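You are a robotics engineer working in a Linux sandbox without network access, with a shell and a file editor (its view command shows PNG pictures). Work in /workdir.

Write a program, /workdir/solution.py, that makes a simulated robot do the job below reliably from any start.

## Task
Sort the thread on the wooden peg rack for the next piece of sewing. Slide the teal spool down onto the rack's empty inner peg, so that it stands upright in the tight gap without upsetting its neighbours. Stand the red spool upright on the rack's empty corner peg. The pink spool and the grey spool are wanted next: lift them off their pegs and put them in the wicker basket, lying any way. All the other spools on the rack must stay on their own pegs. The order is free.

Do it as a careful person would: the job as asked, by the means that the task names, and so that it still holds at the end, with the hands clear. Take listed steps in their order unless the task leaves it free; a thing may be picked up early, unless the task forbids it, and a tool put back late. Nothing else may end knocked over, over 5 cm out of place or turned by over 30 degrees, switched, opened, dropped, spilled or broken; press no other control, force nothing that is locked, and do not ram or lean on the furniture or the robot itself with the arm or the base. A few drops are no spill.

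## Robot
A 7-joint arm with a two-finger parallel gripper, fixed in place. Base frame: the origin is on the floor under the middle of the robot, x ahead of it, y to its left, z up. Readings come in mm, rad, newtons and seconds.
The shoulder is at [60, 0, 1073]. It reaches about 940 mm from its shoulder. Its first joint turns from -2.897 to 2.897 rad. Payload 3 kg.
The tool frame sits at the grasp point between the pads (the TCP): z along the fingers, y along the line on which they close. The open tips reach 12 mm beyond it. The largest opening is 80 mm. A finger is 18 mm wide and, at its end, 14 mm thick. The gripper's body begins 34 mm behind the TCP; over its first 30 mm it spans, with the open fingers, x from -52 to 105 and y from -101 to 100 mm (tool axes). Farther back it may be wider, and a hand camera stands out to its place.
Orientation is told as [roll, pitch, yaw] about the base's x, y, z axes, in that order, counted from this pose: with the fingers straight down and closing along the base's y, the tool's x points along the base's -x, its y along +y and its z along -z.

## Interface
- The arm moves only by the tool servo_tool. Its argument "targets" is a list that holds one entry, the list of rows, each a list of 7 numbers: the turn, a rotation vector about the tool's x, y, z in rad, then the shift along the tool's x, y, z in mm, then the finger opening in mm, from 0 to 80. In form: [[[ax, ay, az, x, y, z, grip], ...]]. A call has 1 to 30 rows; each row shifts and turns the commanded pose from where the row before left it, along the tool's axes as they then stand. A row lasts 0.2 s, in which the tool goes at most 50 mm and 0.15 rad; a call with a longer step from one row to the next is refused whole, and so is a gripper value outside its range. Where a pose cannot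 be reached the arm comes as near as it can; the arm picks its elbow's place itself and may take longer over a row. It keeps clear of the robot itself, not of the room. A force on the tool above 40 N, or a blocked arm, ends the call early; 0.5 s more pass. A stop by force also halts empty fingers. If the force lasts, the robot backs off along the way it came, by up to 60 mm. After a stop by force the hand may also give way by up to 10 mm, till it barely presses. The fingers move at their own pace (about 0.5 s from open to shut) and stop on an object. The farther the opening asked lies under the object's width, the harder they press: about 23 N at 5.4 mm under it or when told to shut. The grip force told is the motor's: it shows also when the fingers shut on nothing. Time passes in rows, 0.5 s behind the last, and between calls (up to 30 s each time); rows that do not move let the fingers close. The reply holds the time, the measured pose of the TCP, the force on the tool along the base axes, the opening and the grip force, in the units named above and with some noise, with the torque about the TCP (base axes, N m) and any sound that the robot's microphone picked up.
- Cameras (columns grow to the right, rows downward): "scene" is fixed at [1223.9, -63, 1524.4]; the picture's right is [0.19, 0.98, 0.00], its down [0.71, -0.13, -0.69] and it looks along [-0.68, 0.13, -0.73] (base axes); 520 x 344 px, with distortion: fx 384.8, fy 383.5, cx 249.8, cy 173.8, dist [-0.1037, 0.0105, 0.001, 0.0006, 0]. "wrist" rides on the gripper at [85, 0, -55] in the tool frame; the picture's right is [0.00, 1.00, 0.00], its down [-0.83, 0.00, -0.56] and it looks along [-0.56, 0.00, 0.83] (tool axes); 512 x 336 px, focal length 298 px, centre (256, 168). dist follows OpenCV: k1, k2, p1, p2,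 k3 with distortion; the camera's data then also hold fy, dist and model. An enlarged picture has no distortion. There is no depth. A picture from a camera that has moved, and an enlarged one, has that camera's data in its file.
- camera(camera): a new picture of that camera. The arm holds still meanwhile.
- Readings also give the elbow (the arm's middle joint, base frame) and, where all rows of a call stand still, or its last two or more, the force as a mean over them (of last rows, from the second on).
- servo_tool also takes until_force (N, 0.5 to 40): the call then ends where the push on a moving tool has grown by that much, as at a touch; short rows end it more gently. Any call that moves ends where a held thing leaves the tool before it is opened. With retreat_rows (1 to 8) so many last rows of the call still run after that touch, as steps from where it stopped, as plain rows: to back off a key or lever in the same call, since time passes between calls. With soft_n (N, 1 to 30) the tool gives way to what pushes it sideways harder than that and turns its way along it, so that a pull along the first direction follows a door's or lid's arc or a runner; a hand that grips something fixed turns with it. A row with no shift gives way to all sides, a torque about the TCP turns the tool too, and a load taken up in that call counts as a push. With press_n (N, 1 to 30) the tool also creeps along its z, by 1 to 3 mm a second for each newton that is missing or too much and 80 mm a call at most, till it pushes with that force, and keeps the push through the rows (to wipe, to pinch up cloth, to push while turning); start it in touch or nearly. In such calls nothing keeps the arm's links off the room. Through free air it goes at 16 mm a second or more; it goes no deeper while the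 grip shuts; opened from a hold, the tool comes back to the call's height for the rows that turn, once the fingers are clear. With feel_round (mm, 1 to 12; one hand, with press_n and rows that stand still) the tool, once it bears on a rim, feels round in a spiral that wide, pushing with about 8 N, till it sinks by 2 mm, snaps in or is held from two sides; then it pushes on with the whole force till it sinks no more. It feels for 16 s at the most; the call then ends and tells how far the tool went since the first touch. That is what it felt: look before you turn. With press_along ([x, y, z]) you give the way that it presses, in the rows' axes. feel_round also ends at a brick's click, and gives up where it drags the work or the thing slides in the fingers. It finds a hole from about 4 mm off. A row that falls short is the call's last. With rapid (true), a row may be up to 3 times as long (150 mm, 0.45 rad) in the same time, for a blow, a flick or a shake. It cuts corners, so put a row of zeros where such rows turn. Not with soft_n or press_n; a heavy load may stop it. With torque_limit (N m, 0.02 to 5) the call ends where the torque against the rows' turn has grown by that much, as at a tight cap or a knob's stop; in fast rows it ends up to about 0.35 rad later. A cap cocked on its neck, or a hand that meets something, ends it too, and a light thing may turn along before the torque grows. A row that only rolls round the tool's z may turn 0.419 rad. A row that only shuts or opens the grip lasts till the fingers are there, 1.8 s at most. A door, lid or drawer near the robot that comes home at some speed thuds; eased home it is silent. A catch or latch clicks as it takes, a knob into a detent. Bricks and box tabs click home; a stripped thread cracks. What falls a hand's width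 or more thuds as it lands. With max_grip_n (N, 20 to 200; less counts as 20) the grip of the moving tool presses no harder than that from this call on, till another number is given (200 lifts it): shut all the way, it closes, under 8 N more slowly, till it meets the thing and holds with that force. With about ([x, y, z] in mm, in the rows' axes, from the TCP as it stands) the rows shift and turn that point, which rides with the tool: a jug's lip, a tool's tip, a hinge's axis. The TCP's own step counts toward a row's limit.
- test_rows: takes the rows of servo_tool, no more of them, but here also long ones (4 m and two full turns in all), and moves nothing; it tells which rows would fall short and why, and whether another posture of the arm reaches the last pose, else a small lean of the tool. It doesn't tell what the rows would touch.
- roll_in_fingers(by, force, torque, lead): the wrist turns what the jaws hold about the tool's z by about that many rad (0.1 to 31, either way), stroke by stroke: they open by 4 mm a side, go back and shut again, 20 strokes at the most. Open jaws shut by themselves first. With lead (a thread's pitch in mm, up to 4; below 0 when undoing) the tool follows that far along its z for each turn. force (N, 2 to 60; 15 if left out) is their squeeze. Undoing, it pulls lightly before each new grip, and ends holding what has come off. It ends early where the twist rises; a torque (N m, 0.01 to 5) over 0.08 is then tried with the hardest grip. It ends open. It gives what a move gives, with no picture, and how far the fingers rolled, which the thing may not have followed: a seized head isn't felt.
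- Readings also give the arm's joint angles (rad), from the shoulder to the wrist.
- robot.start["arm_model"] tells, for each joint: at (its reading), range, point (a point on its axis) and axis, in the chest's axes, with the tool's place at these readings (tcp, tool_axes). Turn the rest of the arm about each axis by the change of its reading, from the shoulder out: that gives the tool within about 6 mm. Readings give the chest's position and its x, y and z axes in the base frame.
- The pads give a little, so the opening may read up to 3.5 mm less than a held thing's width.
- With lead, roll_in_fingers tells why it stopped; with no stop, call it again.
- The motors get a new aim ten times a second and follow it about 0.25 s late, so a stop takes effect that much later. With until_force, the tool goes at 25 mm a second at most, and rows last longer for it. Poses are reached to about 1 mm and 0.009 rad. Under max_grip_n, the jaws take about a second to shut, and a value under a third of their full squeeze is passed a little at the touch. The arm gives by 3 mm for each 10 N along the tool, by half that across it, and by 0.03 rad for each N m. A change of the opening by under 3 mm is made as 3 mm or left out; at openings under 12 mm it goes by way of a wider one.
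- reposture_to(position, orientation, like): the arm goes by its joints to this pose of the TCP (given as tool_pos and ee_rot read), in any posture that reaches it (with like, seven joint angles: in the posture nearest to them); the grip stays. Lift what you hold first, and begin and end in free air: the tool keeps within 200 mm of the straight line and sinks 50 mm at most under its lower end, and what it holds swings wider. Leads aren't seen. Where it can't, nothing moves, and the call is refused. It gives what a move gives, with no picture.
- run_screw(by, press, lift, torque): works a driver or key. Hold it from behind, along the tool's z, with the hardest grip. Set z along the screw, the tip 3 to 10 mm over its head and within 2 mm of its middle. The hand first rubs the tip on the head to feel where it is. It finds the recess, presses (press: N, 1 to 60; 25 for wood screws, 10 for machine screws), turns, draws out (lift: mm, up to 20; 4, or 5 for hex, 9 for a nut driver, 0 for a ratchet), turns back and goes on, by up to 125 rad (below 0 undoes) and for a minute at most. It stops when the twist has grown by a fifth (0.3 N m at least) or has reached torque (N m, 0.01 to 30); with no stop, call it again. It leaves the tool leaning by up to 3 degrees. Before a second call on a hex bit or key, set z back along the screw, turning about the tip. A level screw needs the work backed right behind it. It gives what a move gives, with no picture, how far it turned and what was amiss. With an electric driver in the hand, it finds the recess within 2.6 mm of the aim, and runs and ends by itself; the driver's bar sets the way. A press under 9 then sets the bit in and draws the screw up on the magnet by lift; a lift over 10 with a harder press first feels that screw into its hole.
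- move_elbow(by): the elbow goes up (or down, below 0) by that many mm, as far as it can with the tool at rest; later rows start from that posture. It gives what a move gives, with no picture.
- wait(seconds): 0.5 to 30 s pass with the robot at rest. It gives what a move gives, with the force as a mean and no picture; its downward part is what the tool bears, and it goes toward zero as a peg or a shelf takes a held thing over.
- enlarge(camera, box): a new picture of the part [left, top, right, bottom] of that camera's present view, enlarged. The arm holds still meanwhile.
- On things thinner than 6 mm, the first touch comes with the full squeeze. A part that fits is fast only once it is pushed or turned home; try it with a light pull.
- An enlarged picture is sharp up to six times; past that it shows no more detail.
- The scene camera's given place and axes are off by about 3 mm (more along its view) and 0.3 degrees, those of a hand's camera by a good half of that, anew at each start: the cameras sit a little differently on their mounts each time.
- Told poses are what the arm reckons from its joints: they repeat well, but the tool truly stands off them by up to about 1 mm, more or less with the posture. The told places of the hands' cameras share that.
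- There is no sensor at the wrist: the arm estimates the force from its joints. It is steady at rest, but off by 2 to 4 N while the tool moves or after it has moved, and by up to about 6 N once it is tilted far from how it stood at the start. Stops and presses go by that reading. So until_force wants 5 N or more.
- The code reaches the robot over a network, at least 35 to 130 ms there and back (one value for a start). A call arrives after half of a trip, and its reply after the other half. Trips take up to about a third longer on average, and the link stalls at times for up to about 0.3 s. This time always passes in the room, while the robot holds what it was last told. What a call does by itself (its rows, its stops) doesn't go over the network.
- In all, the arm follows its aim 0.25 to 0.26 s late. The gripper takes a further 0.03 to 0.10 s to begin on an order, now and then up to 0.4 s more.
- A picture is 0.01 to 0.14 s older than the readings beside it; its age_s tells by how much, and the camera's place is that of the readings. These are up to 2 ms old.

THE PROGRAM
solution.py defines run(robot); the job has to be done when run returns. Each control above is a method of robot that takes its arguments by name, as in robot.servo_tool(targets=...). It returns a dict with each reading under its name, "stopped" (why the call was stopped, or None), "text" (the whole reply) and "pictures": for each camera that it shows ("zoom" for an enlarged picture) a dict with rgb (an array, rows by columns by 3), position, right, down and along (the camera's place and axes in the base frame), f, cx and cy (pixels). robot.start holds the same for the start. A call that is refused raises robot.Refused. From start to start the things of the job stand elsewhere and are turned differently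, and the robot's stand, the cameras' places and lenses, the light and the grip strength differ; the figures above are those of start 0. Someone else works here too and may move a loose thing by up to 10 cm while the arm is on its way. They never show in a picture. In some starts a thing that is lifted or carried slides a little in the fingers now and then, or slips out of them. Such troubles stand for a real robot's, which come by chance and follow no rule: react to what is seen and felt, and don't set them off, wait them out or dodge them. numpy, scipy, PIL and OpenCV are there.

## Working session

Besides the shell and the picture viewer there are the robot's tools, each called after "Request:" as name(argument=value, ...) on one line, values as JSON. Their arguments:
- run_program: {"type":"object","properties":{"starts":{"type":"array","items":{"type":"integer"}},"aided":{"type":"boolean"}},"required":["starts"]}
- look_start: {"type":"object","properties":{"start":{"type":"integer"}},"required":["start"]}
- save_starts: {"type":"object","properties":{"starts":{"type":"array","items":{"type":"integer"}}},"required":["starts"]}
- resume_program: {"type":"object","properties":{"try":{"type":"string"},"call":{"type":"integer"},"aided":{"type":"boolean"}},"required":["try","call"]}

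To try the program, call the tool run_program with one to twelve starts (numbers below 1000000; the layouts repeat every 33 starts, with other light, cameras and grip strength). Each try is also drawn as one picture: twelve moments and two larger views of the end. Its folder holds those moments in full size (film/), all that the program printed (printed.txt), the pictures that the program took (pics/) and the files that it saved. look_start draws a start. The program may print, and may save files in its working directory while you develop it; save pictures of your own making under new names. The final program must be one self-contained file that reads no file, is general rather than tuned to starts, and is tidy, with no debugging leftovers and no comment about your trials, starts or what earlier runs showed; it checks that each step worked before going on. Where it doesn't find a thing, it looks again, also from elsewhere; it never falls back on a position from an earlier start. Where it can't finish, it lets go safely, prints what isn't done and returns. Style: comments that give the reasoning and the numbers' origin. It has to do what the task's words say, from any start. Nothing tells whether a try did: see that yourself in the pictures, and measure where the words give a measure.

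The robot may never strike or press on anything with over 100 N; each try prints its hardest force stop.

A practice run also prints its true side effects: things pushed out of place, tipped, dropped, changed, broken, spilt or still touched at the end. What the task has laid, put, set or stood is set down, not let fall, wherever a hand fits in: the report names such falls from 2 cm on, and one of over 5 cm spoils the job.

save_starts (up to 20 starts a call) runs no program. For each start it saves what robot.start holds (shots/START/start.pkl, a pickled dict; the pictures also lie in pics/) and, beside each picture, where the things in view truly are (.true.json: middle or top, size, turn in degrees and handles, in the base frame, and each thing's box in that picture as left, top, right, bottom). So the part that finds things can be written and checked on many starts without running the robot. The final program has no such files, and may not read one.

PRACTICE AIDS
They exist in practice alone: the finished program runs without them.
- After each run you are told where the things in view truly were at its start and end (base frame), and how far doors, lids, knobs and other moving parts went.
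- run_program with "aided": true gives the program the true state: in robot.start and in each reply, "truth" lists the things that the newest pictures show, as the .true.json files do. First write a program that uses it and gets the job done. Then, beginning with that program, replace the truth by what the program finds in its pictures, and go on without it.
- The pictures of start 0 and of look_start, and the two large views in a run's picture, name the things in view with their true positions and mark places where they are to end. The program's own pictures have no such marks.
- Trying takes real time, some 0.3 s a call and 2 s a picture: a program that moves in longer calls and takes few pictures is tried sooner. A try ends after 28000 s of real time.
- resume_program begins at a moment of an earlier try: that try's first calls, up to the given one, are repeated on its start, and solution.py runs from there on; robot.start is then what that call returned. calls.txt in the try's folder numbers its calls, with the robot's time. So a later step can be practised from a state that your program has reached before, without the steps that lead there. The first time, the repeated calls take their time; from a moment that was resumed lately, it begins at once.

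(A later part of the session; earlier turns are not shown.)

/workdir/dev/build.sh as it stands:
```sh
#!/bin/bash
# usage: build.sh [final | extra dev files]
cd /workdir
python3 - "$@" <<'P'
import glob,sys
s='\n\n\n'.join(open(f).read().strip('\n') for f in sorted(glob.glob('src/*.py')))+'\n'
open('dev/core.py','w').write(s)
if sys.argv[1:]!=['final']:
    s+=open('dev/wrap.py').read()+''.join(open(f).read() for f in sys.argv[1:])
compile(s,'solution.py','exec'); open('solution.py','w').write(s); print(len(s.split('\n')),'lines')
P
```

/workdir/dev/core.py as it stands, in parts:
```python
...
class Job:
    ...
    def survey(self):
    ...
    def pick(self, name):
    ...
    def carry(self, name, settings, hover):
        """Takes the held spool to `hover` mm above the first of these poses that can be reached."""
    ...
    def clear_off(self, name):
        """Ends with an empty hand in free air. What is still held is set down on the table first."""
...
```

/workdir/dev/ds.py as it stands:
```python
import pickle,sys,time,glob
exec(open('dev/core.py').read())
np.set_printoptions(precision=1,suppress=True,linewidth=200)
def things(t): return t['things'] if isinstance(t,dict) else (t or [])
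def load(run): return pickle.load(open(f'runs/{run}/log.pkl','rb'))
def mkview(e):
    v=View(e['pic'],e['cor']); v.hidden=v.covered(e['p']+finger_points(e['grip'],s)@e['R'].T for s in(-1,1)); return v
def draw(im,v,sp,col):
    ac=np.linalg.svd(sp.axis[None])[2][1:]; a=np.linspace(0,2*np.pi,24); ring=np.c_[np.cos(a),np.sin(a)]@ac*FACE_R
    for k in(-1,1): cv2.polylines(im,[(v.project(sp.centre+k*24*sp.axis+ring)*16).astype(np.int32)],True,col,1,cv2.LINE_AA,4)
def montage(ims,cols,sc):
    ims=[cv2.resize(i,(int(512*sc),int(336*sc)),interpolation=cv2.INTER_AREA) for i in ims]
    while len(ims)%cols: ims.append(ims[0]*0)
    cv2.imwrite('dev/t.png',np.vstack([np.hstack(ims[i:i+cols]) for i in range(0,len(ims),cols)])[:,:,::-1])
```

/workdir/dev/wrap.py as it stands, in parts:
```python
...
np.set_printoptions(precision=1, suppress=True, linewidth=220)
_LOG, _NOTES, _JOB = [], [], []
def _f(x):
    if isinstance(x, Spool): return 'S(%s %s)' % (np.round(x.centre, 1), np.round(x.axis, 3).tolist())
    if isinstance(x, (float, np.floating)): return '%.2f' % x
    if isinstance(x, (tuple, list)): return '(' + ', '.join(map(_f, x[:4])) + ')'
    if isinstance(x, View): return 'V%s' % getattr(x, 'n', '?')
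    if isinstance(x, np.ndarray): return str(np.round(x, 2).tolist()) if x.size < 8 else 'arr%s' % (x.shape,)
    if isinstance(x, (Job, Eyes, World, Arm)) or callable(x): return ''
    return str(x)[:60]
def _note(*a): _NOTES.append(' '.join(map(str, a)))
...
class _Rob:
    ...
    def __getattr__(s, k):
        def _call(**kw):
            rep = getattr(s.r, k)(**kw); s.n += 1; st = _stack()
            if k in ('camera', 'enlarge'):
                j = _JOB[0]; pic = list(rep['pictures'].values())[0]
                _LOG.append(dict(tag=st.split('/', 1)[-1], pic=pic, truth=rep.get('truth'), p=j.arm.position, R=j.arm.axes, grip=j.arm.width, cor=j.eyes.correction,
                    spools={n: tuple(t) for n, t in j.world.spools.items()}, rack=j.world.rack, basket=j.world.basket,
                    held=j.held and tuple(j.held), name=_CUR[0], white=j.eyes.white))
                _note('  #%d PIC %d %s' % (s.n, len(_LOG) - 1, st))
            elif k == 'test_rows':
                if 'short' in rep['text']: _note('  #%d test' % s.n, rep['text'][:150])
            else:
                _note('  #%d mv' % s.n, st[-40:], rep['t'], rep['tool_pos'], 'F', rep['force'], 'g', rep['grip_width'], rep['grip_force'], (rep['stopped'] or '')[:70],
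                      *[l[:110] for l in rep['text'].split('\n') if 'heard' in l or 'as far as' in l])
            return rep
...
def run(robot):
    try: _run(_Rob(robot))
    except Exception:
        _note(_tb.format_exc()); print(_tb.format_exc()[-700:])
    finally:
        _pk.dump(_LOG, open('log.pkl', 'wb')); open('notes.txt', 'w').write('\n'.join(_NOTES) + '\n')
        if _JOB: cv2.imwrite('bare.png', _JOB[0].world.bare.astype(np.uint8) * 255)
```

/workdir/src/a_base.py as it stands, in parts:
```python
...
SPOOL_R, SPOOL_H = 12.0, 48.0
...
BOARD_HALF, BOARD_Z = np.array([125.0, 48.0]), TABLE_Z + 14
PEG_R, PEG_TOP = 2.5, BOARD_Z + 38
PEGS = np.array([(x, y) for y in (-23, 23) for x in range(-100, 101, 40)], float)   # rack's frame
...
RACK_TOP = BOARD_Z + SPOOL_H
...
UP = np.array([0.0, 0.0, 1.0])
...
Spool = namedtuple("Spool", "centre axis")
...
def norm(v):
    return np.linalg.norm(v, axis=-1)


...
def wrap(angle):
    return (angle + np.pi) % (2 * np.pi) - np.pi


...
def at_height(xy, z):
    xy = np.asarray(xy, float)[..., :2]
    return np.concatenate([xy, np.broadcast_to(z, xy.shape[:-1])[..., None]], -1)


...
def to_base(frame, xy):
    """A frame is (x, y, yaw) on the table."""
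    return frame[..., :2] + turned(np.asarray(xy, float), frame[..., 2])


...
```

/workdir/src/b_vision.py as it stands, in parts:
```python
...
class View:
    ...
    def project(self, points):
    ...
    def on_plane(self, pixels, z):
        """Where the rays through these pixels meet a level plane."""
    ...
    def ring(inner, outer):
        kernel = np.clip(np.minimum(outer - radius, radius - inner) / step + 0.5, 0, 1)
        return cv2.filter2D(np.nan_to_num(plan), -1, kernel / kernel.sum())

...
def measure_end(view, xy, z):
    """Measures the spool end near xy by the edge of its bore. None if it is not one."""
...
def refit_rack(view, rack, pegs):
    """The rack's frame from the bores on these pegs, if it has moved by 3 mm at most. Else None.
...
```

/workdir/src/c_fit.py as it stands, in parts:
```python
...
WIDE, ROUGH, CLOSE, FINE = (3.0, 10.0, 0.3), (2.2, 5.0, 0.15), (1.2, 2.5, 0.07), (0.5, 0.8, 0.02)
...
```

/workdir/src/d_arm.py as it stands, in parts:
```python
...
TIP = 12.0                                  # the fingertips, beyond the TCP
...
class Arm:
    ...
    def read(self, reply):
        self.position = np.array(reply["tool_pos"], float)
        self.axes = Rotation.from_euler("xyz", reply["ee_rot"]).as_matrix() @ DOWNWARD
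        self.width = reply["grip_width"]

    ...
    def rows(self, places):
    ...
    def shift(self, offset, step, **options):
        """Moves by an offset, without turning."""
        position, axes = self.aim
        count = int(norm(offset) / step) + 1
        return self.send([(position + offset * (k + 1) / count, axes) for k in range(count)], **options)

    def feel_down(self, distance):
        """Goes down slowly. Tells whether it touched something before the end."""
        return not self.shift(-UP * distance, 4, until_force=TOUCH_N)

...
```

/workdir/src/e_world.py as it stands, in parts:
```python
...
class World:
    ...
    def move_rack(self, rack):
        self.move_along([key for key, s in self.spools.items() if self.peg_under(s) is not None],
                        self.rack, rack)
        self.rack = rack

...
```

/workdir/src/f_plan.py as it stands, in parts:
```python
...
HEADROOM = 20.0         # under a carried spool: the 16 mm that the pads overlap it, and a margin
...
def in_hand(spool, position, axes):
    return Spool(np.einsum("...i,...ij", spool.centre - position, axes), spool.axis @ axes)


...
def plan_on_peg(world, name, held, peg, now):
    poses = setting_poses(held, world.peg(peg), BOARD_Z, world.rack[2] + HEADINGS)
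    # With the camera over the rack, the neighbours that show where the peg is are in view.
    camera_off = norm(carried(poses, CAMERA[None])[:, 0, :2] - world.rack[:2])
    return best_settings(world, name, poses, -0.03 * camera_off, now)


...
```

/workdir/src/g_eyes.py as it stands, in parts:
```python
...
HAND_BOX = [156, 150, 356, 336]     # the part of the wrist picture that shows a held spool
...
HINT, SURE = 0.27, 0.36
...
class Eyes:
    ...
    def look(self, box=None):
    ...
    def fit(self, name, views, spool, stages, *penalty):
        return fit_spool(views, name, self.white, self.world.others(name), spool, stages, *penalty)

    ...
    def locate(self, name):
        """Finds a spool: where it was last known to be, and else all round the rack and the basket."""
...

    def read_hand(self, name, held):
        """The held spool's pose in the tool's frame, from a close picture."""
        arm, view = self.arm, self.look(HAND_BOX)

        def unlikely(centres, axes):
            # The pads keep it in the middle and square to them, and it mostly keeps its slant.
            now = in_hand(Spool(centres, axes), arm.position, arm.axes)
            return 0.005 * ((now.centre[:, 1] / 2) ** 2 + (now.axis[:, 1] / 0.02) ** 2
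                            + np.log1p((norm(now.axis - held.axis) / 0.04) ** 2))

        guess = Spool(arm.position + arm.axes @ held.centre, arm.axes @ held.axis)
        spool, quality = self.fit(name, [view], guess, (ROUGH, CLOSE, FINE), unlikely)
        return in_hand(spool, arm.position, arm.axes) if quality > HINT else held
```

View /workdir/dev/t.png

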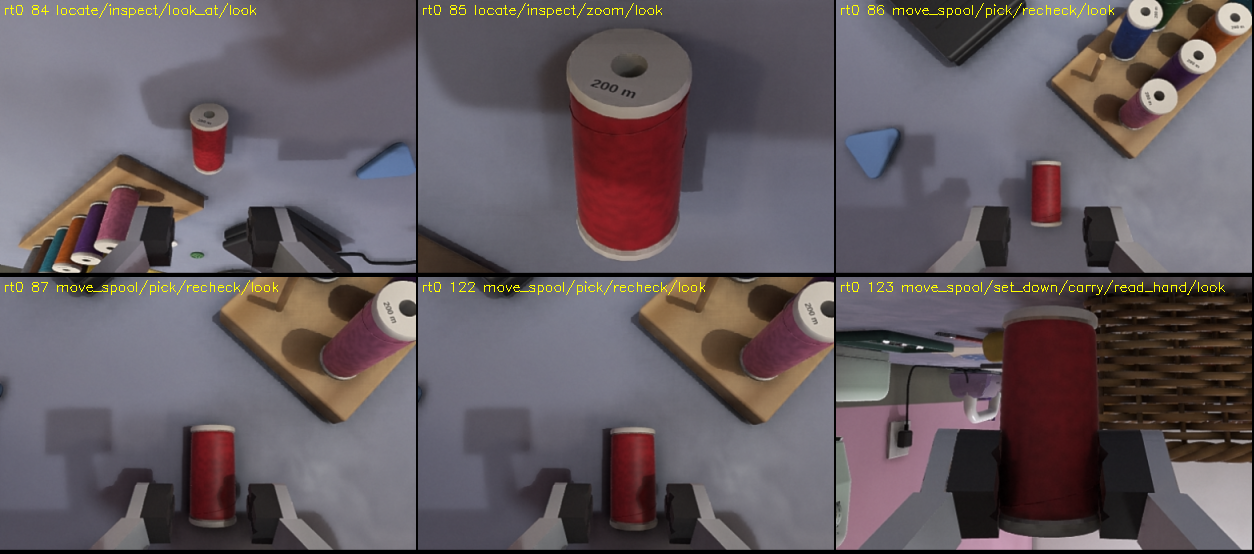

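```bash
cd /workdir; for s in 0 3 6; do echo == $s; head -c 1800 runs/008_start$s/printed.txt; done; grep -n -i "depth\|def run" -A3 runs/008_start0/solution.py | tail -50
```

```text
== 0
0 ['slid 0.0', 'LOST lift 869', 'lying [ 651. -354.   24.]'] 0.1
1 ['slid -0.3', 'slid -0.6', 'LOST carry'] 18.1
== 3
0 ['LOST lift 854', 'lying [408. 385. 761.]'] 0.1
1 ['LOST lift 870', 'lying [366. 376. 761.]'] 0.1
== 6
0 ['slid 0.5', 'slid 0.1', 'slid 18.7'] 0.1
1 ['slid 32.2', 'lying [359. 373. 761.]'] 0.1
23:        depth = q[..., 2]
24:        x, y = q[..., 0] / np.maximum(depth, 1e-3), q[..., 1] / np.maximum(depth, 1e-3)
25-        if self.dist is not None:
26-            k1, k2, p1, p2, k3 = self.dist
27-            r2 = np.minimum(x * x + y * y, 1.5)
--
189:def run(robot):
190-    log=[]
191-    try: job(robot,log)
192-    finally: pickle.dump(log,open('log.pkl','wb')); open('notes.txt','w').write('\n'.join(NOTES))
```

```bash
cd /workdir; sed -n '150,190p' runs/008_start0/solution.py; head -c 1500 runs/008_start6/notes.txt; for d in 004_start3 005_start3 006_start3 007_start0 007_start3; do echo == $d; head -c 500 runs/$d/printed.txt; done
```

```text
class Arm:
    def __init__(self, robot):
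        self.robot = robot
        self.read(robot.start)
        self.aim_p, self.aim_R = self.p.copy(), self.R.copy()
        self.grip = 80.0
    def read(self, reply):
        self.reply = reply
        self.p = np.array(reply["tool_pos"], float)
        self.R = Rotation.from_euler("xyz", reply["ee_rot"]).as_matrix() @ DOWNWARD
    def send(self, poses, **options):
        rows, p, R = [], self.aim_p, self.aim_R
        for q, S in poses:
            rows.append([*Rotation.from_matrix(R.T @ S).as_rotvec().tolist(), *(R.T @ (q - p)).tolist(), float(self.grip)])
            p, R = q, S
        self.read(self.robot.servo_tool(targets=[rows], **options))
        if self.reply["stopped"]:
            p, R = self.p.copy(), self.R.copy()
        self.aim_p, self.aim_R = p, R
        r=self.reply
        note('   mv',r['t'],r['tool_pos'],np.round(self.p-poses[-1][0],1),np.round(Rotation.from_matrix(self.R@poses[-1][1].T).as_rotvec(),3),'F',r['force'],'g',r['grip_width'],r['grip_force'],r['stopped'] or '',[l for l in r['text'].split('\n') if 'sound' in l or 'heard' in l])
        return self.reply["stopped"]
    def move(self, p, heading, lean=0.0, step=30.0, **options):
        p = np.array(p, float)
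        p0, R0 = self.aim_p, self.aim_R
        h0 = unwound(np.arctan2(R0[0, 1], -R0[1, 1]), p0)
        l0 = np.arctan2(R0[2, 0], -R0[2, 2])
        h1 = unwound(heading, p)
        n = int(max(np.linalg.norm(p - p0) / step, np.hypot(h1 - h0, lean - l0) / 0.12)) + 1
        poses = [(p0 + (p - p0) * t, tool_axes(h0 + (h1 - h0) * t, l0 + (lean - l0) * t)) for t in np.arange(1, n + 1) / n]
        for i in range(0, n, 30):
            if self.send(poses[i:i + 30], **options):
                break
        return self.reply["stopped"]
    def jaws(self, width):
        self.grip = width
        self.send([(self.aim_p, self.aim_R)])
import pickle
def run(robot):
    log=[]
   mv 6.0 [498.8, 374.3, 921.0] [-0.2  0.3  1. ] [0.002 0.003 0.004] F [0.3, -1.1, -0.1] g 49.9 0.0  []
   mv 7.5 [499.2, 374.4, 831.1] [0.2 0.4 1.1] [ 0.002  0.003 -0.002] F [1.0, -1.0, 0.4] g 49.9 0.1  []
   mv 10.3 [499.5, 374.6, 776.8] [0.5 0.6 0.8] [ 0.002  0.003 -0.001] F [-0.3, -0.2, -0.3] g 49.9 0.1  []
   mv 11.3 [499.5, 374.5, 776.8] [0.5 0.5 0.8] [ 0.002  0.003 -0.002] F [-0.2, -0.1, -0.4] g 23.6 29.7  []
   mv 13.6 [498.8, 375.1, 871.0] [-0.2  1.1  1. ] [ 0.002  0.003 -0.002] F [-0.1, 0.6, -0.6] g 23.6 30.0  []
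   mv 15.4 [392.0, 428.7, 871.0] [-0.4 -0.4  1. ] [0.002 0.    0.006] F [0.6, -0.4, -0.1] g 23.6 30.2  []
   mv 17.0 [498.2, 374.3, 870.9] [-0.8  0.3  0.9] [0.002 0.001 0.006] F [0.1, -0.2, -0.3] g 23.6 30.1  []
   mv 18.7 [498.7, 374.5, 811.0] [-0.3  0.5  1. ] [0.004 0.    0.006] F [-0.4, -0.7, 0.5] g 23.6 30.1  []
   mv 21.3 [499.0, 374.8, 776.5] [ 0.   0.8 11.5] [0.002 0.    0.006] F [0.3, 0.1, 2.1] g 23.6 30.3 stopped in row 10: the force on the tool changed by as much as was asked; the commanded pose now lies on the row's line, as far along as the tool got []
   mv 22.4 [499.0, 374.8, 776.5] [0. 0. 0.] [-0.     0.001 -0.   ] F [0.7, 0.4, 0.5] g 49.6 0.2  []
   mv 24.0 [498.3, 373.3, 919.8] [-0.7 -0.7 -0.2] [-0.002  0.    -0.004] F [0.8, -0.2, 0.5] g 49.6 0.0  []
   mv 25.5 [499.3, 374.2, 830.4] [ 0.3 -0.8  0.4] [-0.002  0.    -0.004] F [-0.1, 0.0, -0.1] g 49.6 0.1  []
   mv 28.4 [498.9, 374.7, 776.3] [-0.1 -0.3  0.3] [-0.002  0.    -0.004] F [0.9, 0.4,== 004_start3
[{'name': 'thread spool', 'centre': [426.0, 414.0, 774.0], 'size': [24.0, 24.0, 48.0], 'yaw': -6.0, 'tilt': 0, 'foot_top_z': [750.0, 798.0]}, {'name': 'front free rack peg', 'top': [430.0, 517.0, 764.0], 'size': [28.0, 28.0], 'yaw': 0.0}, {'name': 'thread spool', 'centre': [365.0, 425.0, 774.0], 'size': [24.0, 24.0, 48.0], 'yaw': -13.0, 'tilt': 0, 'foot_top_z': [750.0, 798.0]}, {'name': 'back free rack peg', 'top': [310.0, 563.0, 764.0], 'size': [28.0, 28.0], 'yaw': 0.0}, {'name': 'thread spool'== 005_start3
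go [426. 414. 950.] 3.14 | 5.9 [426.5, 414.1, 951.9] [-0.002, -0.001, -3.14] F [0.1, 1.0, -1.2] g 80.0 0.1 None
go [426. 414. 840.] 3.14 | 7.3 [425.4, 414.1, 839.1] [-0.002, -0.001, -3.14] F [0.2, 0.3, -0.4] g 49.9 0.0 None
zero | 8.1 [425.2, 414.2, 839.4] [-0.002, -0.001, -3.14] F [0.2, 0.0, -0.1] g 49.9 0.1 None
zero | 8.9 [425.2, 414.2, 839.5] [-0.002, -0.001, -3.14] F [0.1, 0.0, -0.4] g 49.9 0.1 None
zero | 9.7 [425.2, 414.2, 839.4] [-0.002, -0.001, -3.14] F [0.2, 0.0, -0.3] g 49.9 0.0 None
== 006_start3
go [426. 414. 950.] 3.14 | 5.9 [426.5, 414.1, 951.9] [-0.002, -0.001, -3.14] F [0.1, 1.0, -1.2] g 80.0 0.1 None
go [426. 414. 860.] 3.14 | 7.3 [426.1, 413.9, 859.7] [-0.002, -0.001, -3.14] F [0.6, 0.7, 0.1] g 49.9 0.0 None
ax3 0.2 | 8.1 [425.8, 413.8, 859.7] [-0.002, -0.001, -3.14] F [0.6, 0.5, 0.2] g 49.9 0.1 None
ax3 0.2 | 8.9 [425.8, 413.8, 859.7] [-0.002, -0.001, -3.14] F [0.5, 0.4, -0.1] g 49.9 0.1 None
ax3 0.2 | 9.7 [425.7, 413.8, 859.7] [-0.002, -0.001, -3.14] F [0.6, 0.5, 0.0] g 49.9 0.2== 007_start0
   mv 2.8 [713.8, 64.6, 1050.5] [-0.5  0.7  0.5] [-0.002  0.002  0.002] F [-1.1, -0.8, 1.9] g 80.0 0.3  []
   mv 4.4 [750.3, 99.1, 960.4] [ 0.6 -0.2  0.4] [-0.001  0.001 -0.   ] F [-0.6, -1.6, 1.0] g 80.0 0.2  []
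   mv 7.9 [763.4, 142.6, 960.3] [-0.4  0.9  0.3] [-0.004 -0.001  0.007] F [-0.4, -3.2, 1.5] g 80.0 0.1  []
   mv 11.7 [838.8, -155.7, 898.4] [0.8 1.3 0.4] [ 0.    -0.002  0.   ] F [-2.8, -1.9, -0.2] g 50.0 0.1  []
   mv 13.8 [837.9, -156.6, 833.2] [-0.1  0.4  0.2] [ 0.    -0.002  0.   ]== 007_start3
   mv 3.4 [410.2, 449.8, 1050.3] [ 0.2 -0.2  0.3] [-0.     0.002  0.002] F [-0.7, 1.1, -0.9] g 80.0 0.1  []
   mv 4.8 [409.8, 500.4, 959.5] [-0.2  0.4 -0.5] [-0.002  0.    -0.002] F [0.1, -0.6, 0.8] g 80.0 0.0  []
   mv 8.3 [389.9, 540.0, 959.6] [-0.1  0.  -0.4] [-0.003  0.002  0.004] F [0.3, -0.3, -0.7] g 80.0 0.1  []
   mv 10.0 [426.7, 413.5, 898.0] [ 0.7 -0.5  0. ] [-0.     0.002  0.004] F [2.1, 0.9, 0.6] g 49.9 0.1  []
   mv 11.3 [426.3, 414.5, 832.8] [ 0.3  0.5 -0.2] [-0.002  0.002  0.002] 
```

```bash
cd /workdir; python3 - <<'P'
exec(open('dev/ds.py').read())
ims=[]
for run,idx in (('012_start3',(15,25,53,62)),('012_start0',None)):
    L=load(run)
    ids=[i for i,e in enumerate(L) if 'read_hand' in e['tag']]
    print(run,ids)
    for i in (ids[0],ids[5],ids[12],ids[15],ids[16],ids[-1]):
        ims.append(L[i]['pic']['rgb'].copy())
print(ims[0].shape,{k:v for k,v in L[ids[0]]['pic'].items() if k!='rgb'})
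montage(ims,4,0.62)
P
```

```text
012_start3 [15, 17, 19, 21, 23, 25, 27, 29, 31, 36, 38, 40, 42, 53, 55, 61, 62, 67, 75, 83, 91, 96, 97, 102, 103, 108, 109, 114, 115, 120, 121, 126, 127, 132, 133, 138, 139, 144, 145]
012_start0 [23, 25, 27, 29, 36, 38, 40, 42, 44, 46, 48, 50, 52, 57, 59, 61, 63, 65, 67, 69, 71, 80, 123, 128, 130, 132, 134, 136, 142, 151]
(336, 512, 3) {'position': array([693.2, 107.3, 931.7]), 'right': array([ 0.1,  1. , -0. ]), 'down': array([ 0.8, -0.1,  0.6]), 'along': array([ 0.6, -0. , -0.8]), 'f': 538.1, 'cx': 256.0, 'cy': 32.5, 'age_s': 0.105}
```

View /workdir/dev/t.png

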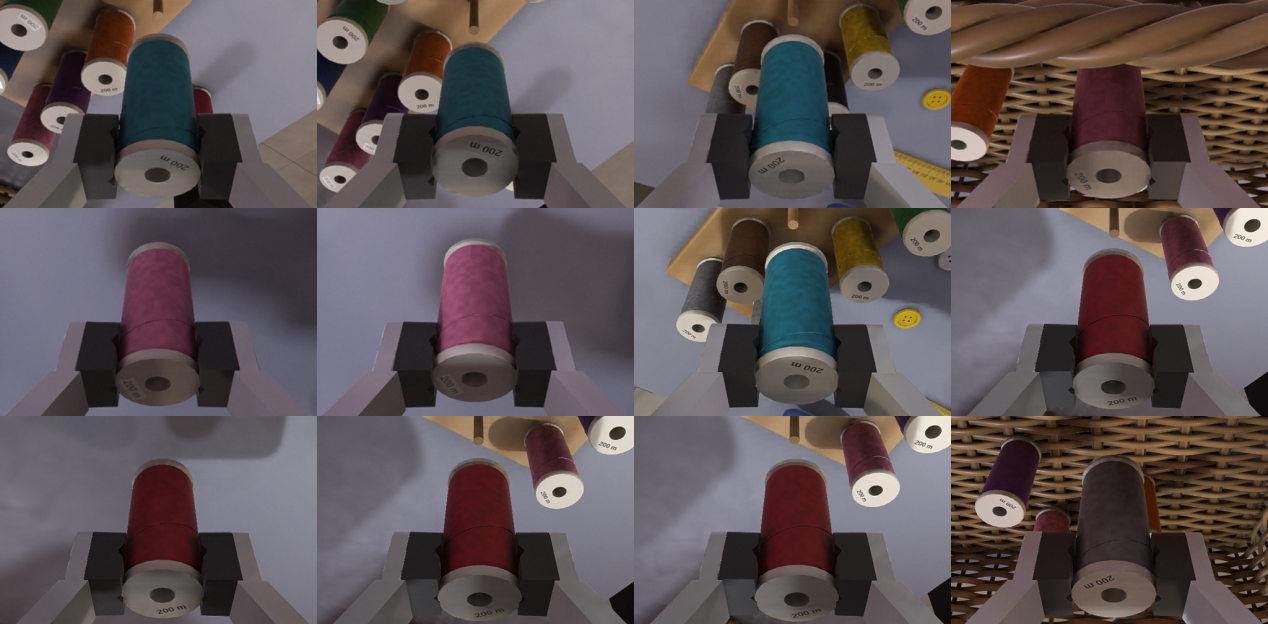

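```bash
cd /workdir; python3 - <<'P'
import re
p='src/g_eyes.py'; s=open(p).read()
i=s.index('    def read_hand(')
s=s[:i]+'''    def read_hand(self, name, held):
        """The held spool's pose in the tool's frame, from a close picture."""
        arm, view = self.arm, self.look(HAND_BOX)
        guess = Spool(arm.position + arm.axes @ held.centre, arm.axes @ held.axis)
        along = np.clip((arm.position + arm.axes[:, 2] * TIP / 3 - guess.centre) @ guess.axis, -20, 20)
        pinched = guess.centre + along * guess.axis

        def unlikely(centres, axes):
            # One picture tells depth poorly. But the pads keep the spool in their middle and square
            # to them, so it mostly can only slide down, or swing round the place where it is pinched.
            now = in_hand(Spool(centres, axes), arm.position, arm.axes)
            sideways = norm((centres + along * axes - pinched)[:, :2])
            return (0.005 * ((now.centre[:, 1] / 2) ** 2 + (now.axis[:, 1] / 0.02) ** 2)
                    + 0.02 * np.log1p((sideways / 0.5) ** 2)
                    + 0.005 * np.log1p((norm(axes - guess.axis) / 0.04) ** 2))

        spool, quality = self.fit(name, [view], guess, (ROUGH, CLOSE, FINE), unlikely)
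        return in_hand(spool, arm.position, arm.axes) if quality > HINT else held
'''
open(p,'w').write(s)
p='dev/wrap.py'; s=open(p).read()
s=s.replace("""                _note('  #%d mv' % s.n,""","""                _MOVES.append({q: v for q, v in rep.items() if q not in ('pictures', 'text', 'truth')})
                _note('  #%d mv' % s.n,""").replace("_LOG, _NOTES, _JOB = [], [], []","_LOG, _NOTES, _JOB, _MOVES = [], [], [], []")
s=s.replace("_pk.dump(_LOG, open('log.pkl', 'wb'));","_pk.dump(_LOG, open('log.pkl', 'wb')); _pk.dump(_MOVES, open('moves.pkl', 'wb'));")
open(p,'w').write(s)
P
cat > dev/exp_ins.py <<'P'

def _run(robot):
    job = Job(robot); arm, world, eyes = job.arm, job.world, job.eyes
    job.survey()
    for name, mode in (('teal', 'plain'), ('red', 'round')):
        peg = job.goals[name]
        eyes.locate(name); job.pick(name); eyes.look(HAND_BOX); h0 = job.held
        offs = [(0,0),(1,0),(-1,0),(0,1),(0,-1),(1.6,0),(-1.6,0),(0,1.6),(0,-1.6),(0,0)] if mode == 'plain' else [(0,0),(2,0),(-2,0),(0,2),(0,-2),(3,0),(-3,0),(0,3)]
        for off in offs:
            job.carry(name, plan_on_peg(world, name, job.held, peg, arm.pose), RACK_TOP + HEADROOM - BOARD_Z)
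            rack = refit_rack(eyes.look(), world.rack, [k for k in world.spools if isinstance(k, int)]); world.move_rack(rack)
            top = at_height(world.peg(peg), PEG_TOP + 5); aim = top + arm.axes @ np.r_[off, 0]
            foot = lambda h: arm.position + arm.axes @ (h.centre - h.axis * SPOOL_H / 2)
            for _ in range(6):
                if norm((aim - foot(job.held))[:2]) < 0.35 and foot(job.held)[2] < aim[2] + 2: break
                arm.shift(aim - foot(job.held), 6)
            o = (foot(job.held) - top) @ arm.axes; o0 = (foot(h0) - top) @ arm.axes
            if mode == 'plain':
                t = arm.feel_down(14); txt = ''
            else:
                rep = robot.servo_tool(targets=[arm.rows([arm.aim] * 5)], press_n=8, feel_round=4); arm.read(rep); arm.aim = arm.position, arm.axes; t = rep['t']; txt = rep['stopped']
                _note(rep['text'][:900])
            o1 = (foot(job.held) - top) @ arm.axes
            line = f"{name} want {off} off {o[:2]} off0 {o0[:2]} end {o1} held {_f(job.held)} {t} {txt}"; _note('RES', line)
            arm.shift(UP * (RACK_TOP + 20 - foot(job.held)[2]), 8)
        job.clear_off(name)
P
dev/build.sh dev/exp_ins.py
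```

```text
1620 lines
```

Request:
run_program(starts=[1,2], aided=true)

```text
start 1: the program ran to its end; ended at 220 s after 182 calls; force stops 0; side effects: thread red is still touched; picture: runs/013_start1/film.png
truly, at the start (base frame, mm): thread spool middle [784.0, -108.0, 774.0], turned -164.0 degrees; front free rack peg top [740.0, 62.0, 764.0], turned -45.0 degrees; thread spool middle [518.0, 124.0, 774.0], turned -73.0 degrees; back free rack peg top [688.0, 179.0, 764.0], turned -45.0 degrees; thread spool middle [655.0, 147.0, 788.0], turned -165.0 degrees; sewing basket middle [295.0, 376.0, 800.0], turned -40.0 degrees; thread spool middle [797.0, 5.0, 788.0], turned 35.0 degrees; thread spool middle [712.0, 90.0, 788.0], turned -85.0 degrees; thread spool middle [769.0, 34.0, 788.0], turned -5.0 degrees; thread spool middle [300.0, 351.0, 782.0], turned -83.0 degrees; thread spool middle [264.0, 417.0, 782.0], turned -130.0 degrees
truly, at the end (base frame, mm): thread spool middle [567.0, 211.0, 774.0], turned 151.0 degrees; thread spool middle [685.0, 176.0, 855.0], turned 26.0 degrees; back free rack peg top [682.0, 184.0, 764.0], turned -46.0 degrees; thread spool middle [649.0, 151.0, 788.0], turned -165.0 degrees; sewing basket middle [295.0, 376.0, 800.0], turned -40.0 degrees; thread spool middle [706.0, 94.0, 788.0], turned -84.0 degrees; thread spool middle [711.0, 155.0, 788.0], turned -6.0 degrees; thread spool middle [678.0, 122.0, 788.0], turned -124.0 degrees; thread spool middle [739.0, 127.0, 788.0], turned 34.0 degrees; thread spool middle [767.0, 98.0, 788.0], turned 74.0 degrees; thread rack middle [736.0, 96.0, 776.0], turned -46.0 degrees; button middle [810.0, 166.0, 752.0], turned 15.0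 degrees; thread spool middle [795.0, 69.0, 788.0], turned 114.0 degrees; speed pedal middle [784.0, 318.0, 779.0], turned to -0.0 degrees (shut 0.0, open 8.0); foot control middle [781.0, 315.0, 757.0], turned -45.0 degrees; button middle [859.0, 202.0, 752.0], turned -45.0 degrees
truly, parts that move: speed pedal turns from 0 (shut) to 8 (open) degrees: -0 at the start, -0 to -0 on the way, -0 at the end
ion.py", line 840, in move_rack
    self.move_along([key for key, s in self.spools.items() if self.peg_under(s) is not None],
    ~~~~~~~~~~~~~~~^^^^^^^^^^^^^^^^^^^^^^^^^^^^^^^^^^^^^^^^^^^^^^^^^^^^^^^^^^^^^^^^^^^^^^^^^^
                    self.rack, rack)
                    ^^^^^^^^^^^^^^^^
  File "solution.py", line 854, in move_along
    self.spools[key] = Spool(at_height(to_base(new, to_frame(old, centre)), centre[2]), axis)
                                       ~~~~~~~^^^^^^^^^^^^^^^^^^^^^^^^^^^^
  File "solution.py", line 93, in to_base
    return frame[..., :2] + turned(np.asarray(xy, float), frame[..., 2])
           ~~~~~^^^^^^^^^
TypeError: 'NoneType' object is not subscriptable

start 2: the program ran to its end; ended at 208 s after 179 calls; force stops 0; side effects: thread red is still touched; picture: runs/013_start2/film.png
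truly, at the start (base frame, mm): thread spool middle [592.0, -8.0, 774.0], turned -17.0 degrees; front free rack peg top [670.0, 62.0, 764.0], turned -45.0 degrees; thread spool middle [658.0, -102.0, 774.0], turned 70.0 degrees; back free rack peg top [617.0, 179.0, 764.0], turned -45.0 degrees; thread spool middle [585.0, 147.0, 788.0], turned -165.0 degrees; sewing basket middle [353.0, 325.0, 800.0], turned -45.0 degrees; thread spool middle [726.0, 5.0, 788.0], turned 35.0 degrees; thread spool middle [641.0, 90.0, 788.0], turned -85.0 degrees; thread spool middle [698.0, 34.0, 788.0], turned -5.0 degrees; thread spool middle [327.0, 369.0, 782.0], turned -135.0 degrees; thread spool middle [357.0, 301.0, 782.0], turned -88.0 degrees; stubby screwdriver middle [338.0, 564.0, 766.0], turned 127.0 degrees; tailors chalk middle [560.0, 371.0, 753.0], turned -20.0 degrees; lint brush middle [377.0, 598.0, 753.0], turned -31.0 degrees; empty bobbin middle [546.0, 566.0, 760.0], turned 48.0 degrees; empty bobbin middle [571.0, 538.0, 760.0], turned 79.0 degrees
truly, at the end (base frame, mm): thread spool middle [732.0, -88.0, 774.0], turned -107.0 degrees; thread spool middle [614.0, 174.0, 859.0], turned -153.0 degrees; back free rack peg top [615.0, 184.0, 764.0], turned -46.0 degrees; thread spool middle [581.0, 151.0, 788.0], turned -166.0 degrees; sewing basket middle [353.0, 325.0, 800.0], turned -45.0 degrees; thread spool middle [720.0, 7.0, 788.0], turned 34.0 degrees; thread spool middle [643.0, 155.0, 788.0], turned -6.0 degrees; thread spool middle [609.0, 122.0, 788.0], turned -126.0 degrees; thread spool middle [670.0, 126.0, 788.0], turned 34.0 degrees; thread spool middle [698.0, 97.0, 788.0], turned 74.0 degrees; thread rack middle [668.0, 95.0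, 776.0], turned -46.0 degrees; button middle [739.0, 166.0, 752.0], turned 15.0 degrees; thread spool middle [726.0, 68.0, 788.0], turned 114.0 degrees; speed pedal middle [714.0, 318.0, 779.0], turned to -0.0 degrees (shut 0.0, open 8.0); foot control middle [711.0, 315.0, 757.0], turned -45.0 degrees; thread spool middle [754.0, 39.0, 788.0], turned 154.0 degrees
truly, parts that move: speed pedal turns from 0 (shut) to 8 (open) degrees: -0 at the start, -0 to -0 on the way, -0 at the end
ion.py", line 840, in move_rack
    self.move_along([key for key, s in self.spools.items() if self.peg_under(s) is not None],
    ~~~~~~~~~~~~~~~^^^^^^^^^^^^^^^^^^^^^^^^^^^^^^^^^^^^^^^^^^^^^^^^^^^^^^^^^^^^^^^^^^^^^^^^^^
                    self.rack, rack)
                    ^^^^^^^^^^^^^^^^
  File "solution.py", line 854, in move_along
    self.spools[key] = Spool(at_height(to_base(new, to_frame(old, centre)), centre[2]), axis)
                                       ~~~~~~~^^^^^^^^^^^^^^^^^^^^^^^^^^^^
  File "solution.py", line 93, in to_base
    return frame[..., :2] + turned(np.asarray(xy, float), frame[..., 2])
           ~~~~~^^^^^^^^^
TypeError: 'NoneType' object is not subscriptable
```

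```bash
cd /workdir; for s in 1 2; do grep RES runs/013_start$s/notes.txt | cut -c1-330; grep -A8 -m2 "^t: " runs/013_start$s/notes.txt | cut -c1-300 | head -24; done
```

```text
RES teal want (0, 0) off [-0.9 -0.3] off0 [3.1 1. ] end [-0.6 -0.6 14.6] held S([-3.3 -1.2 21.5] [0.028, 0.002, -1.0]) False 
RES teal want (1, 0) off [0.4 0.5] off0 [4.6 1.9] end [0.4 0.1 6.3] held S([-3.5 -1.4 21.1] [0.029, 0.001, -1.0]) True 
RES teal want (-1, 0) off [-1.2  0.1] off0 [3.  1.1] end [-1.  -0.3 13.7] held S([-3.6 -1.1 21.7] [0.027, -0.007, -1.0]) False 
RES teal want (0, 1) off [-0.2  0.9] off0 [4.3 2.2] end [-0.1  1.   6.7] held S([-3.9 -1.4 21.5] [0.026, -0.002, -1.0]) True 
RES teal want (0, -1) off [-0.3 -1. ] off0 [4.4 0.5] end [-0.1 -1.6  6.8] held S([-4.1 -1.5 21.9] [0.028, 0.001, -1.0]) True 
RES teal want (1.6, 0) off [ 1.8 -0.1] off0 [6.6 1.6] end [1.1 0.2 7.1] held S([-4.4 -1.6 22. ] [0.017, 0.005, -1.0]) True 
RES teal want (-1.6, 0) off [-0.7 -0.3] off0 [4.  1.2] end [-1.9 -0.3 14.6] held S([-4.4 -1.5 22. ] [0.015, 0.003, -1.0]) False 
RES teal want (0, 1.6) off [-0.2  1.5] off0 [4.9 2.8] end [-0.4  1.8  6.9] held S([-4.6 -1.4 22. ] [0.023, -0.002, -1.0]) True 
RES teal want (0, -1.6) off [ 0.4 -1.5] off0 [5.3 0.1] end [ 0.2 -1.9  7.4] held S([-4.6 -1.6 22.2] [0.015, 0.0, -1.0]) True 
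RES teal want (0, 0) off [0.3 0. ] off0 [5.1 1.5] end [0.3 0.2 7.5] held S([-4.6 -1.5 22.4] [0.01, -0.001, -1.0]) True 
RES red want (0, 0) off [0.1 0.2] off0 [2.3 0.5] end [ 1.1  0.6 44.2] held S([-1.4 -0.2 20.8] [0.044, 0.004, -0.999]) 190.3 None
RES red want (2, 0) off [ 2.  -0.2] off0 [ 4.3 -0.7] end [ 0.3 -1.9  7.2] held S([-1.7  0.5 20.7] [0.035, 0.0, -0.999]) 216.7 None
t: 190.3
tool_pos: [685.3, 175.9, 807.6]
ee_rot: [-0.004, 0.0, 1.639]
force: [-0.5, -0.2, 6.0]
mean force: [-1.5, -0.26, 7.32]
torque: [0.22, -0.13, -0.28]
grip_width: 22.5
grip_force: 43.5
joint angles: [0.419, 0.681, -0.154, 1.81, 0.157, 0.66, -1.464]
--
t: 216.7
tool_pos: [688.0, 175.4, 844.6]
ee_rot: [0.007, 0.044, 1.674]
force: [-5.0, -0.6, 8.8]
mean force: [-1.15, -0.13, 7.57]
torque: [0.25, -0.25, -0.38]
grip_width: 21.9
grip_force: 41.2
joint angles: [0.412, 0.62, -0.143, 1.798, 0.061, 0.745, -1.426]
RES teal want (0, 0) off [-0.  -0.3] off0 [4.3 0.3] end [-0.6  0.1 14.4] held S([-3.6 -0.4 20.2] [0.033, 0.009, -0.999]) False 
RES teal want (1, 0) off [1.3 0.2] off0 [5.3 1.1] end [ 1.2 -0.1  6. ] held S([-3.6 -0.7 20.6] [0.025, 0.008, -1.0]) True 
RES teal want (-1, 0) off [-1.1 -0.1] off0 [3.5 1. ] end [-0.9  0.4 14.4] held S([-3.9 -0.9 20.3] [0.033, 0.01, -0.999]) False 
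RES teal want (0, 1) off [0.2 0.8] off0 [4.4 2.3] end [0.3 0.9 6.1] held S([-3.7 -1.1 20.5] [0.024, 0.017, -1.0]) True 
RES teal want (0, -1) off [-0.4 -1.1] off0 [ 3.9 -0.2] end [-0.8 -1.3  6.7] held S([-3.8 -0.7 20.8] [0.025, 0.007, -1.0]) True 
RES teal want (1.6, 0) off [ 1.7 -0.2] off0 [6.2 1.1] end [1.  0.5 6.5] held S([-3.9 -0.9 21.1] [0.027, 0.011, -1.0]) True 
RES teal want (-1.6, 0) off [-1.6 -0.2] off0 [2.9 1.3] end [-2.5 -0.8 14.3] held S([-4.  -1.3 21. ] [0.026, 0.01, -1.0]) False 
RES teal want (0, 1.6) off [0.5 0.9] off0 [5.1 1.9] end [-0.   1.4  5.8] held S([-4.1 -0.8 20.5] [0.028, 0.008, -1.0]) True 
RES teal want (0, -1.6) off [-0.2 -1.2] off0 [ 4.2 -0.6] end [-0.6 -1.   6.4] held S([-4.  -0.6 20.9] [0.022, 0.003, -1.0]) True 
RES teal want (0, 0) off [-0.1 -0.1] off0 [4.5 1. ] end [-0.2 -0.   6.2] held S([-4.1 -0.9 20.8] [0.026, 0.009, -1.0]) True 
RES red want (0, 0) off [0.2 0.4] off0 [1.2 1.1] end [-1.2  0.2 44.5] held S([-0.7 -0.6 22. ] [0.028, 0.005, -1.0]) 182.9 stopped in row 5: it sank and bears again, or is held from two sides; the commanded pose is now the measured one
RES red want (2, 0) off [ 2.2 -0. ] off0 [2.8 0.6] end [ 5.4 -3.3 29.7] held S([-0.5 -0.6 22.1] [0.018, 0.002, -1.0]) 204.1 stopped in row 5: it sank and bears again, or is held from two sides; the commanded pose is now the measured one
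t: 182.9
tool_pos: [614.3, 178.0, 808.5]
ee_rot: [0.002, -0.002, 1.642]
force: [0.2, 1.5, -0.1]
mean force: [-0.4, 0.74, 2.83]
torque: [-0.02, 0.16, -0.04]
grip_width: 23.0
grip_force: 25.6
joint angles: [0.602, 0.546, -0.279, 2.082, 0.283, 0.55, -1.525]
--
t: 204.1
tool_pos: [616.9, 170.5, 823.6]
ee_rot: [-0.017, 0.03, 1.641]
force: [-0.4, 0.0, 0.3]
mean force: [-0.17, 0.07, 6.76]
torque: [0.01, -0.02, 0.03]
grip_width: 22.0
grip_force: 26.4
joint angles: [0.588, 0.508, -0.278, 2.1, 0.194, 0.55, -1.463]
```

```bash
cd /workdir; cat > dev/t11.py <<'P'
exec(open('dev/ds.py').read())
np.set_printoptions(precision=2,suppress=True,linewidth=200)
for run in sys.argv[1:]:
    L=load(run); print(run,'cor',L[-1]['cor']*[1,1,1,1000,1000,1000])
    n=0
    for i,e in enumerate(L):
        t=e['tag']
        if not('recheck' in t or 'read_hand' in t or (t=='look' and e['pic']['f']>400)): continue
        if 'read_hand' in t:
            n+=1
            if n>3: continue
        else: n=0
        v=mkview(e)
        tr=[x for x in things(e['truth']) if x['name']=='thread spool' and norm(np.array(x['centre'][:2])-e['p'][:2])<12 and x['centre'][2]>e['p'][2]-130]
        tr=max(tr,key=lambda x:x['centre'][2]) if tr else None
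        z=798 if 'read_hand' not in t else e['p'][2]+4
        for dx in (0,-3):
            end=measure_end(v,(e['p']+e['R'][:,0]*dx)[:2],z)
            if end: break
        if not end: print(i,t,'none'); continue
        top=at_height(v.on_plane(end.pixel,z),z)
        print(i,t[-22:],e['p'],'top in tool',(top-e['p'])@e['R'],'base',top[:2],'truth',tr and tr['centre'],tr and tr['tilt'], tr and (np.array(tr['centre'])-e['p'])@e['R'])
P
python3 dev/t11.py 013_start1 013_start2
```

```text
013_start1 cor [0.51 0.66 0.27 0.82 3.37 1.17]
13 recheck/look [ 783.8 -108.9  884.5] top in tool [-0.41 -0.19 86.5 ] base [ 784.23 -108.74] truth [784.0, -108.0, 774.0] 0 [ -0.78   0.49 110.5 ]
14 recheck/look [ 784.9 -109.6  818.7] top in tool [ 0.81  1.55 20.7 ] base [ 783.23 -109.09] truth [784.0, -108.0, 774.0] 0 [-0.5   1.76 44.7 ]
15 look none
16 read_hand/look [739.7  61.8 875.9] top in tool [-0.29 -1.34 -4.  ] base [739.88  60.43] truth [741.0, 61.0, 856.0] 0 [-1.36 -0.73 19.9 ]
18 read_hand/look [737.4  62.8 876.8] top in tool [-1.27 -1.68 -4.03] base [738.64  61.04] truth [738.0, 62.0, 857.0] 1 [-1.22 -0.63 19.78]
20 read_hand/look [736.3  62.2 877.3] top in tool [-0.26 -1.18 -4.02] base [736.58  60.98] truth [737.0, 62.0, 857.0] 2 [-1.32 -0.24 20.27]
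39 recheck/look [518.  123.4 883.9] top in tool [-0.32 -0.59 85.9 ] base [517.93 122.97] truth [518.0, 124.0, 774.0] 0 [ -0.6    0.38 109.9 ]
40 recheck/look [517.8 123.7 817.2] top in tool [-0.35 -1.02 19.2 ] base [518.1  122.74] truth [518.0, 124.0, 774.0] 0 [-0.53  0.2  43.2 ]
41 look [518.  122.6 793.6] top in tool [ 0.52 -1.3  -4.4 ] base [517.62 121.26] truth [519.0, 122.0, 774.0] 0 [-1.04 -0.7  19.59]
42 read_hand/look [685.1 179.4 875.9] top in tool [ 0.8  -0.24 -4.  ] base [685.42 178.64] truth [685.0, 180.0, 856.0] 0 [-0.69 -0.01 19.9 ]
44 read_hand/look [685.7 178.6 874.9] top in tool [ 0.09  0.57 -4.  ] base [685.16 178.65] truth [685.0, 178.0, 855.0] 3 [-0.43  0.58 19.91]
46 read_hand/look [685.7 174.8 874.2] top in tool [ 0.24 -0.09 -3.99] base [685.78 174.72] truth [685.0, 176.0, 855.0] 4 [-1.97  0.64 19.14]
013_start2 cor [0.85 1.47 2.82 0.09 2.21 0.9 ]
13 recheck/look [592.6  -8.8 884.1] top in tool [-0.08 -0.16 86.1 ] base [592.65  -8.86] truth [592.0, -8.0, 774.0] 0 [ -0.25   0.88 110.1 ]
14 recheck/look [592.9  -9.4 818.2] top in tool [ 0.23  0.59 20.2 ] base [592.27  -9.14] truth [592.0, -8.0, 774.0] 0 [-0.44  1.54 44.2 ]
15 look [592.   -8.9 793.9] top in tool [-0.72 -1.33 -4.1 ] base [593.46  -9.32] truth [593.0, -8.0, 774.0] 0 [-1.38 -0.07 19.9 ]
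16 read_hand/look none
18 read_hand/look none
20 read_hand/look none
39 recheck/look [ 659.3 -104.8  884. ] top in tool [ 0.81  0.49 86.01] base [ 659.01 -103.5 ] truth [658.0, -102.0, 774.0] 0 [  2.5    0.49 110.01]
40 recheck/look [ 658.4 -102.9  817.6] top in tool [-1.05  0.31 19.6 ] base [ 659.19 -103.51] truth [658.0, -102.0, 774.0] 0 [ 0.75  0.17 43.6 ]
41 look [ 659.1 -103.4  794.8] top in tool [-0.64  0.18 -3.2 ] base [ 659.62 -103.85] truth [659.0, -102.0, 774.0] 0 [ 1.11  0.7  20.81]
42 read_hand/look [617.7 177.3 877.4] top in tool [ 2.88 -0.62 -3.99] base [618.52 174.48] truth [618.0, 177.0, 857.0] 0 [ 0.28 -0.28 20.4 ]
44 read_hand/look none
46 read_hand/look [613.4 176.5 877.8] top in tool [ 3.02 -0.81 -3.94] base [614.45 173.63] truth [614.0, 174.0, 859.0] 1 [ 2.18 -0.4  18.84]
```

```bash
cd /workdir; cat > dev/t12.py <<'P'
exec(open('dev/ds.py').read())
np.set_printoptions(precision=2,suppress=True,linewidth=200)
ims=[]
for run,i,x in (('013_start1',16,-0.29),('013_start2',16,-0.72)):
    L=load(run); e=L[i]; v=mkview(e); e2=L[i+1]; v2=mkview(e2)
    rack=e2['rack']; pegs=[k for k in e2['spools'] if isinstance(k,int)]
    ends={p:measure_end(v2,to_base(rack,PEGS[p]),RACK_TOP) for p in pegs}; pegs=[p for p in pegs if ends[p]]
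    px=np.array([ends[p].pixel for p in pegs])
    f=lambda x:(v2.on_plane(px,RACK_TOP+x[3])-to_base(x[:3],PEGS[pegs])).ravel()
    r=least_squares(f,np.r_[rack,0],x_scale='jac'); print(run,pegs,r.x,r.fun)
    K=3
    im=cv2.resize(e['pic']['rgb'],None,fx=K,fy=K,interpolation=cv2.INTER_CUBIC); im=(255*(im/255.)**0.7).astype(np.uint8)
    def pl(pts,col):
        for q in (v.project(pts)+0.5)*K-0.5: cv2.circle(im,(int(q[0]*16),int(q[1]*16)),16,col,-1,cv2.LINE_AA,4)
    a=np.linspace(0,2*np.pi,37); ring=np.c_[np.cos(a),np.sin(a),0*a]
    c=np.array([x,-1.34,20.0])
    for z,rad,col in ((-24,11.5,(255,0,0)),(-24,3.3,(255,0,0)),(-21.3,12,(255,255,0)),(21.3,11.3,(0,255,0)),(23.5,12,(255,0,255))):
        pl(e['p']+(c+ring*rad+[0,0,z])@e['R'].T,col)
    pl(at_height(to_base(r.x[:3],PEGS[3]),PEG_TOP+r.x[3])+ring[::3]*2.5,(0,255,255))
    ims.append(im[:,500:1050])
cv2.imwrite('dev/t.png',np.hstack(ims)[:,:,::-1])
P
python3 dev/t12.py
```

```text
013_start1 [2, 1, 4, 8, 9, 7] [742.21  91.31  -0.78  -0.29] [-0.01 -0.05 -0.03 -0.06 -0.05  0.08  0.09  0.04  0.02 -0.06 -0.01  0.05]
013_start2 [2, 1, 8, 9, 7, 4] [672.3   91.13  -0.78   0.27] [-0.04  0.03  0.01  0.    0.02 -0.01  0.03 -0.02 -0.02 -0.02  0.01  0.02]
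```

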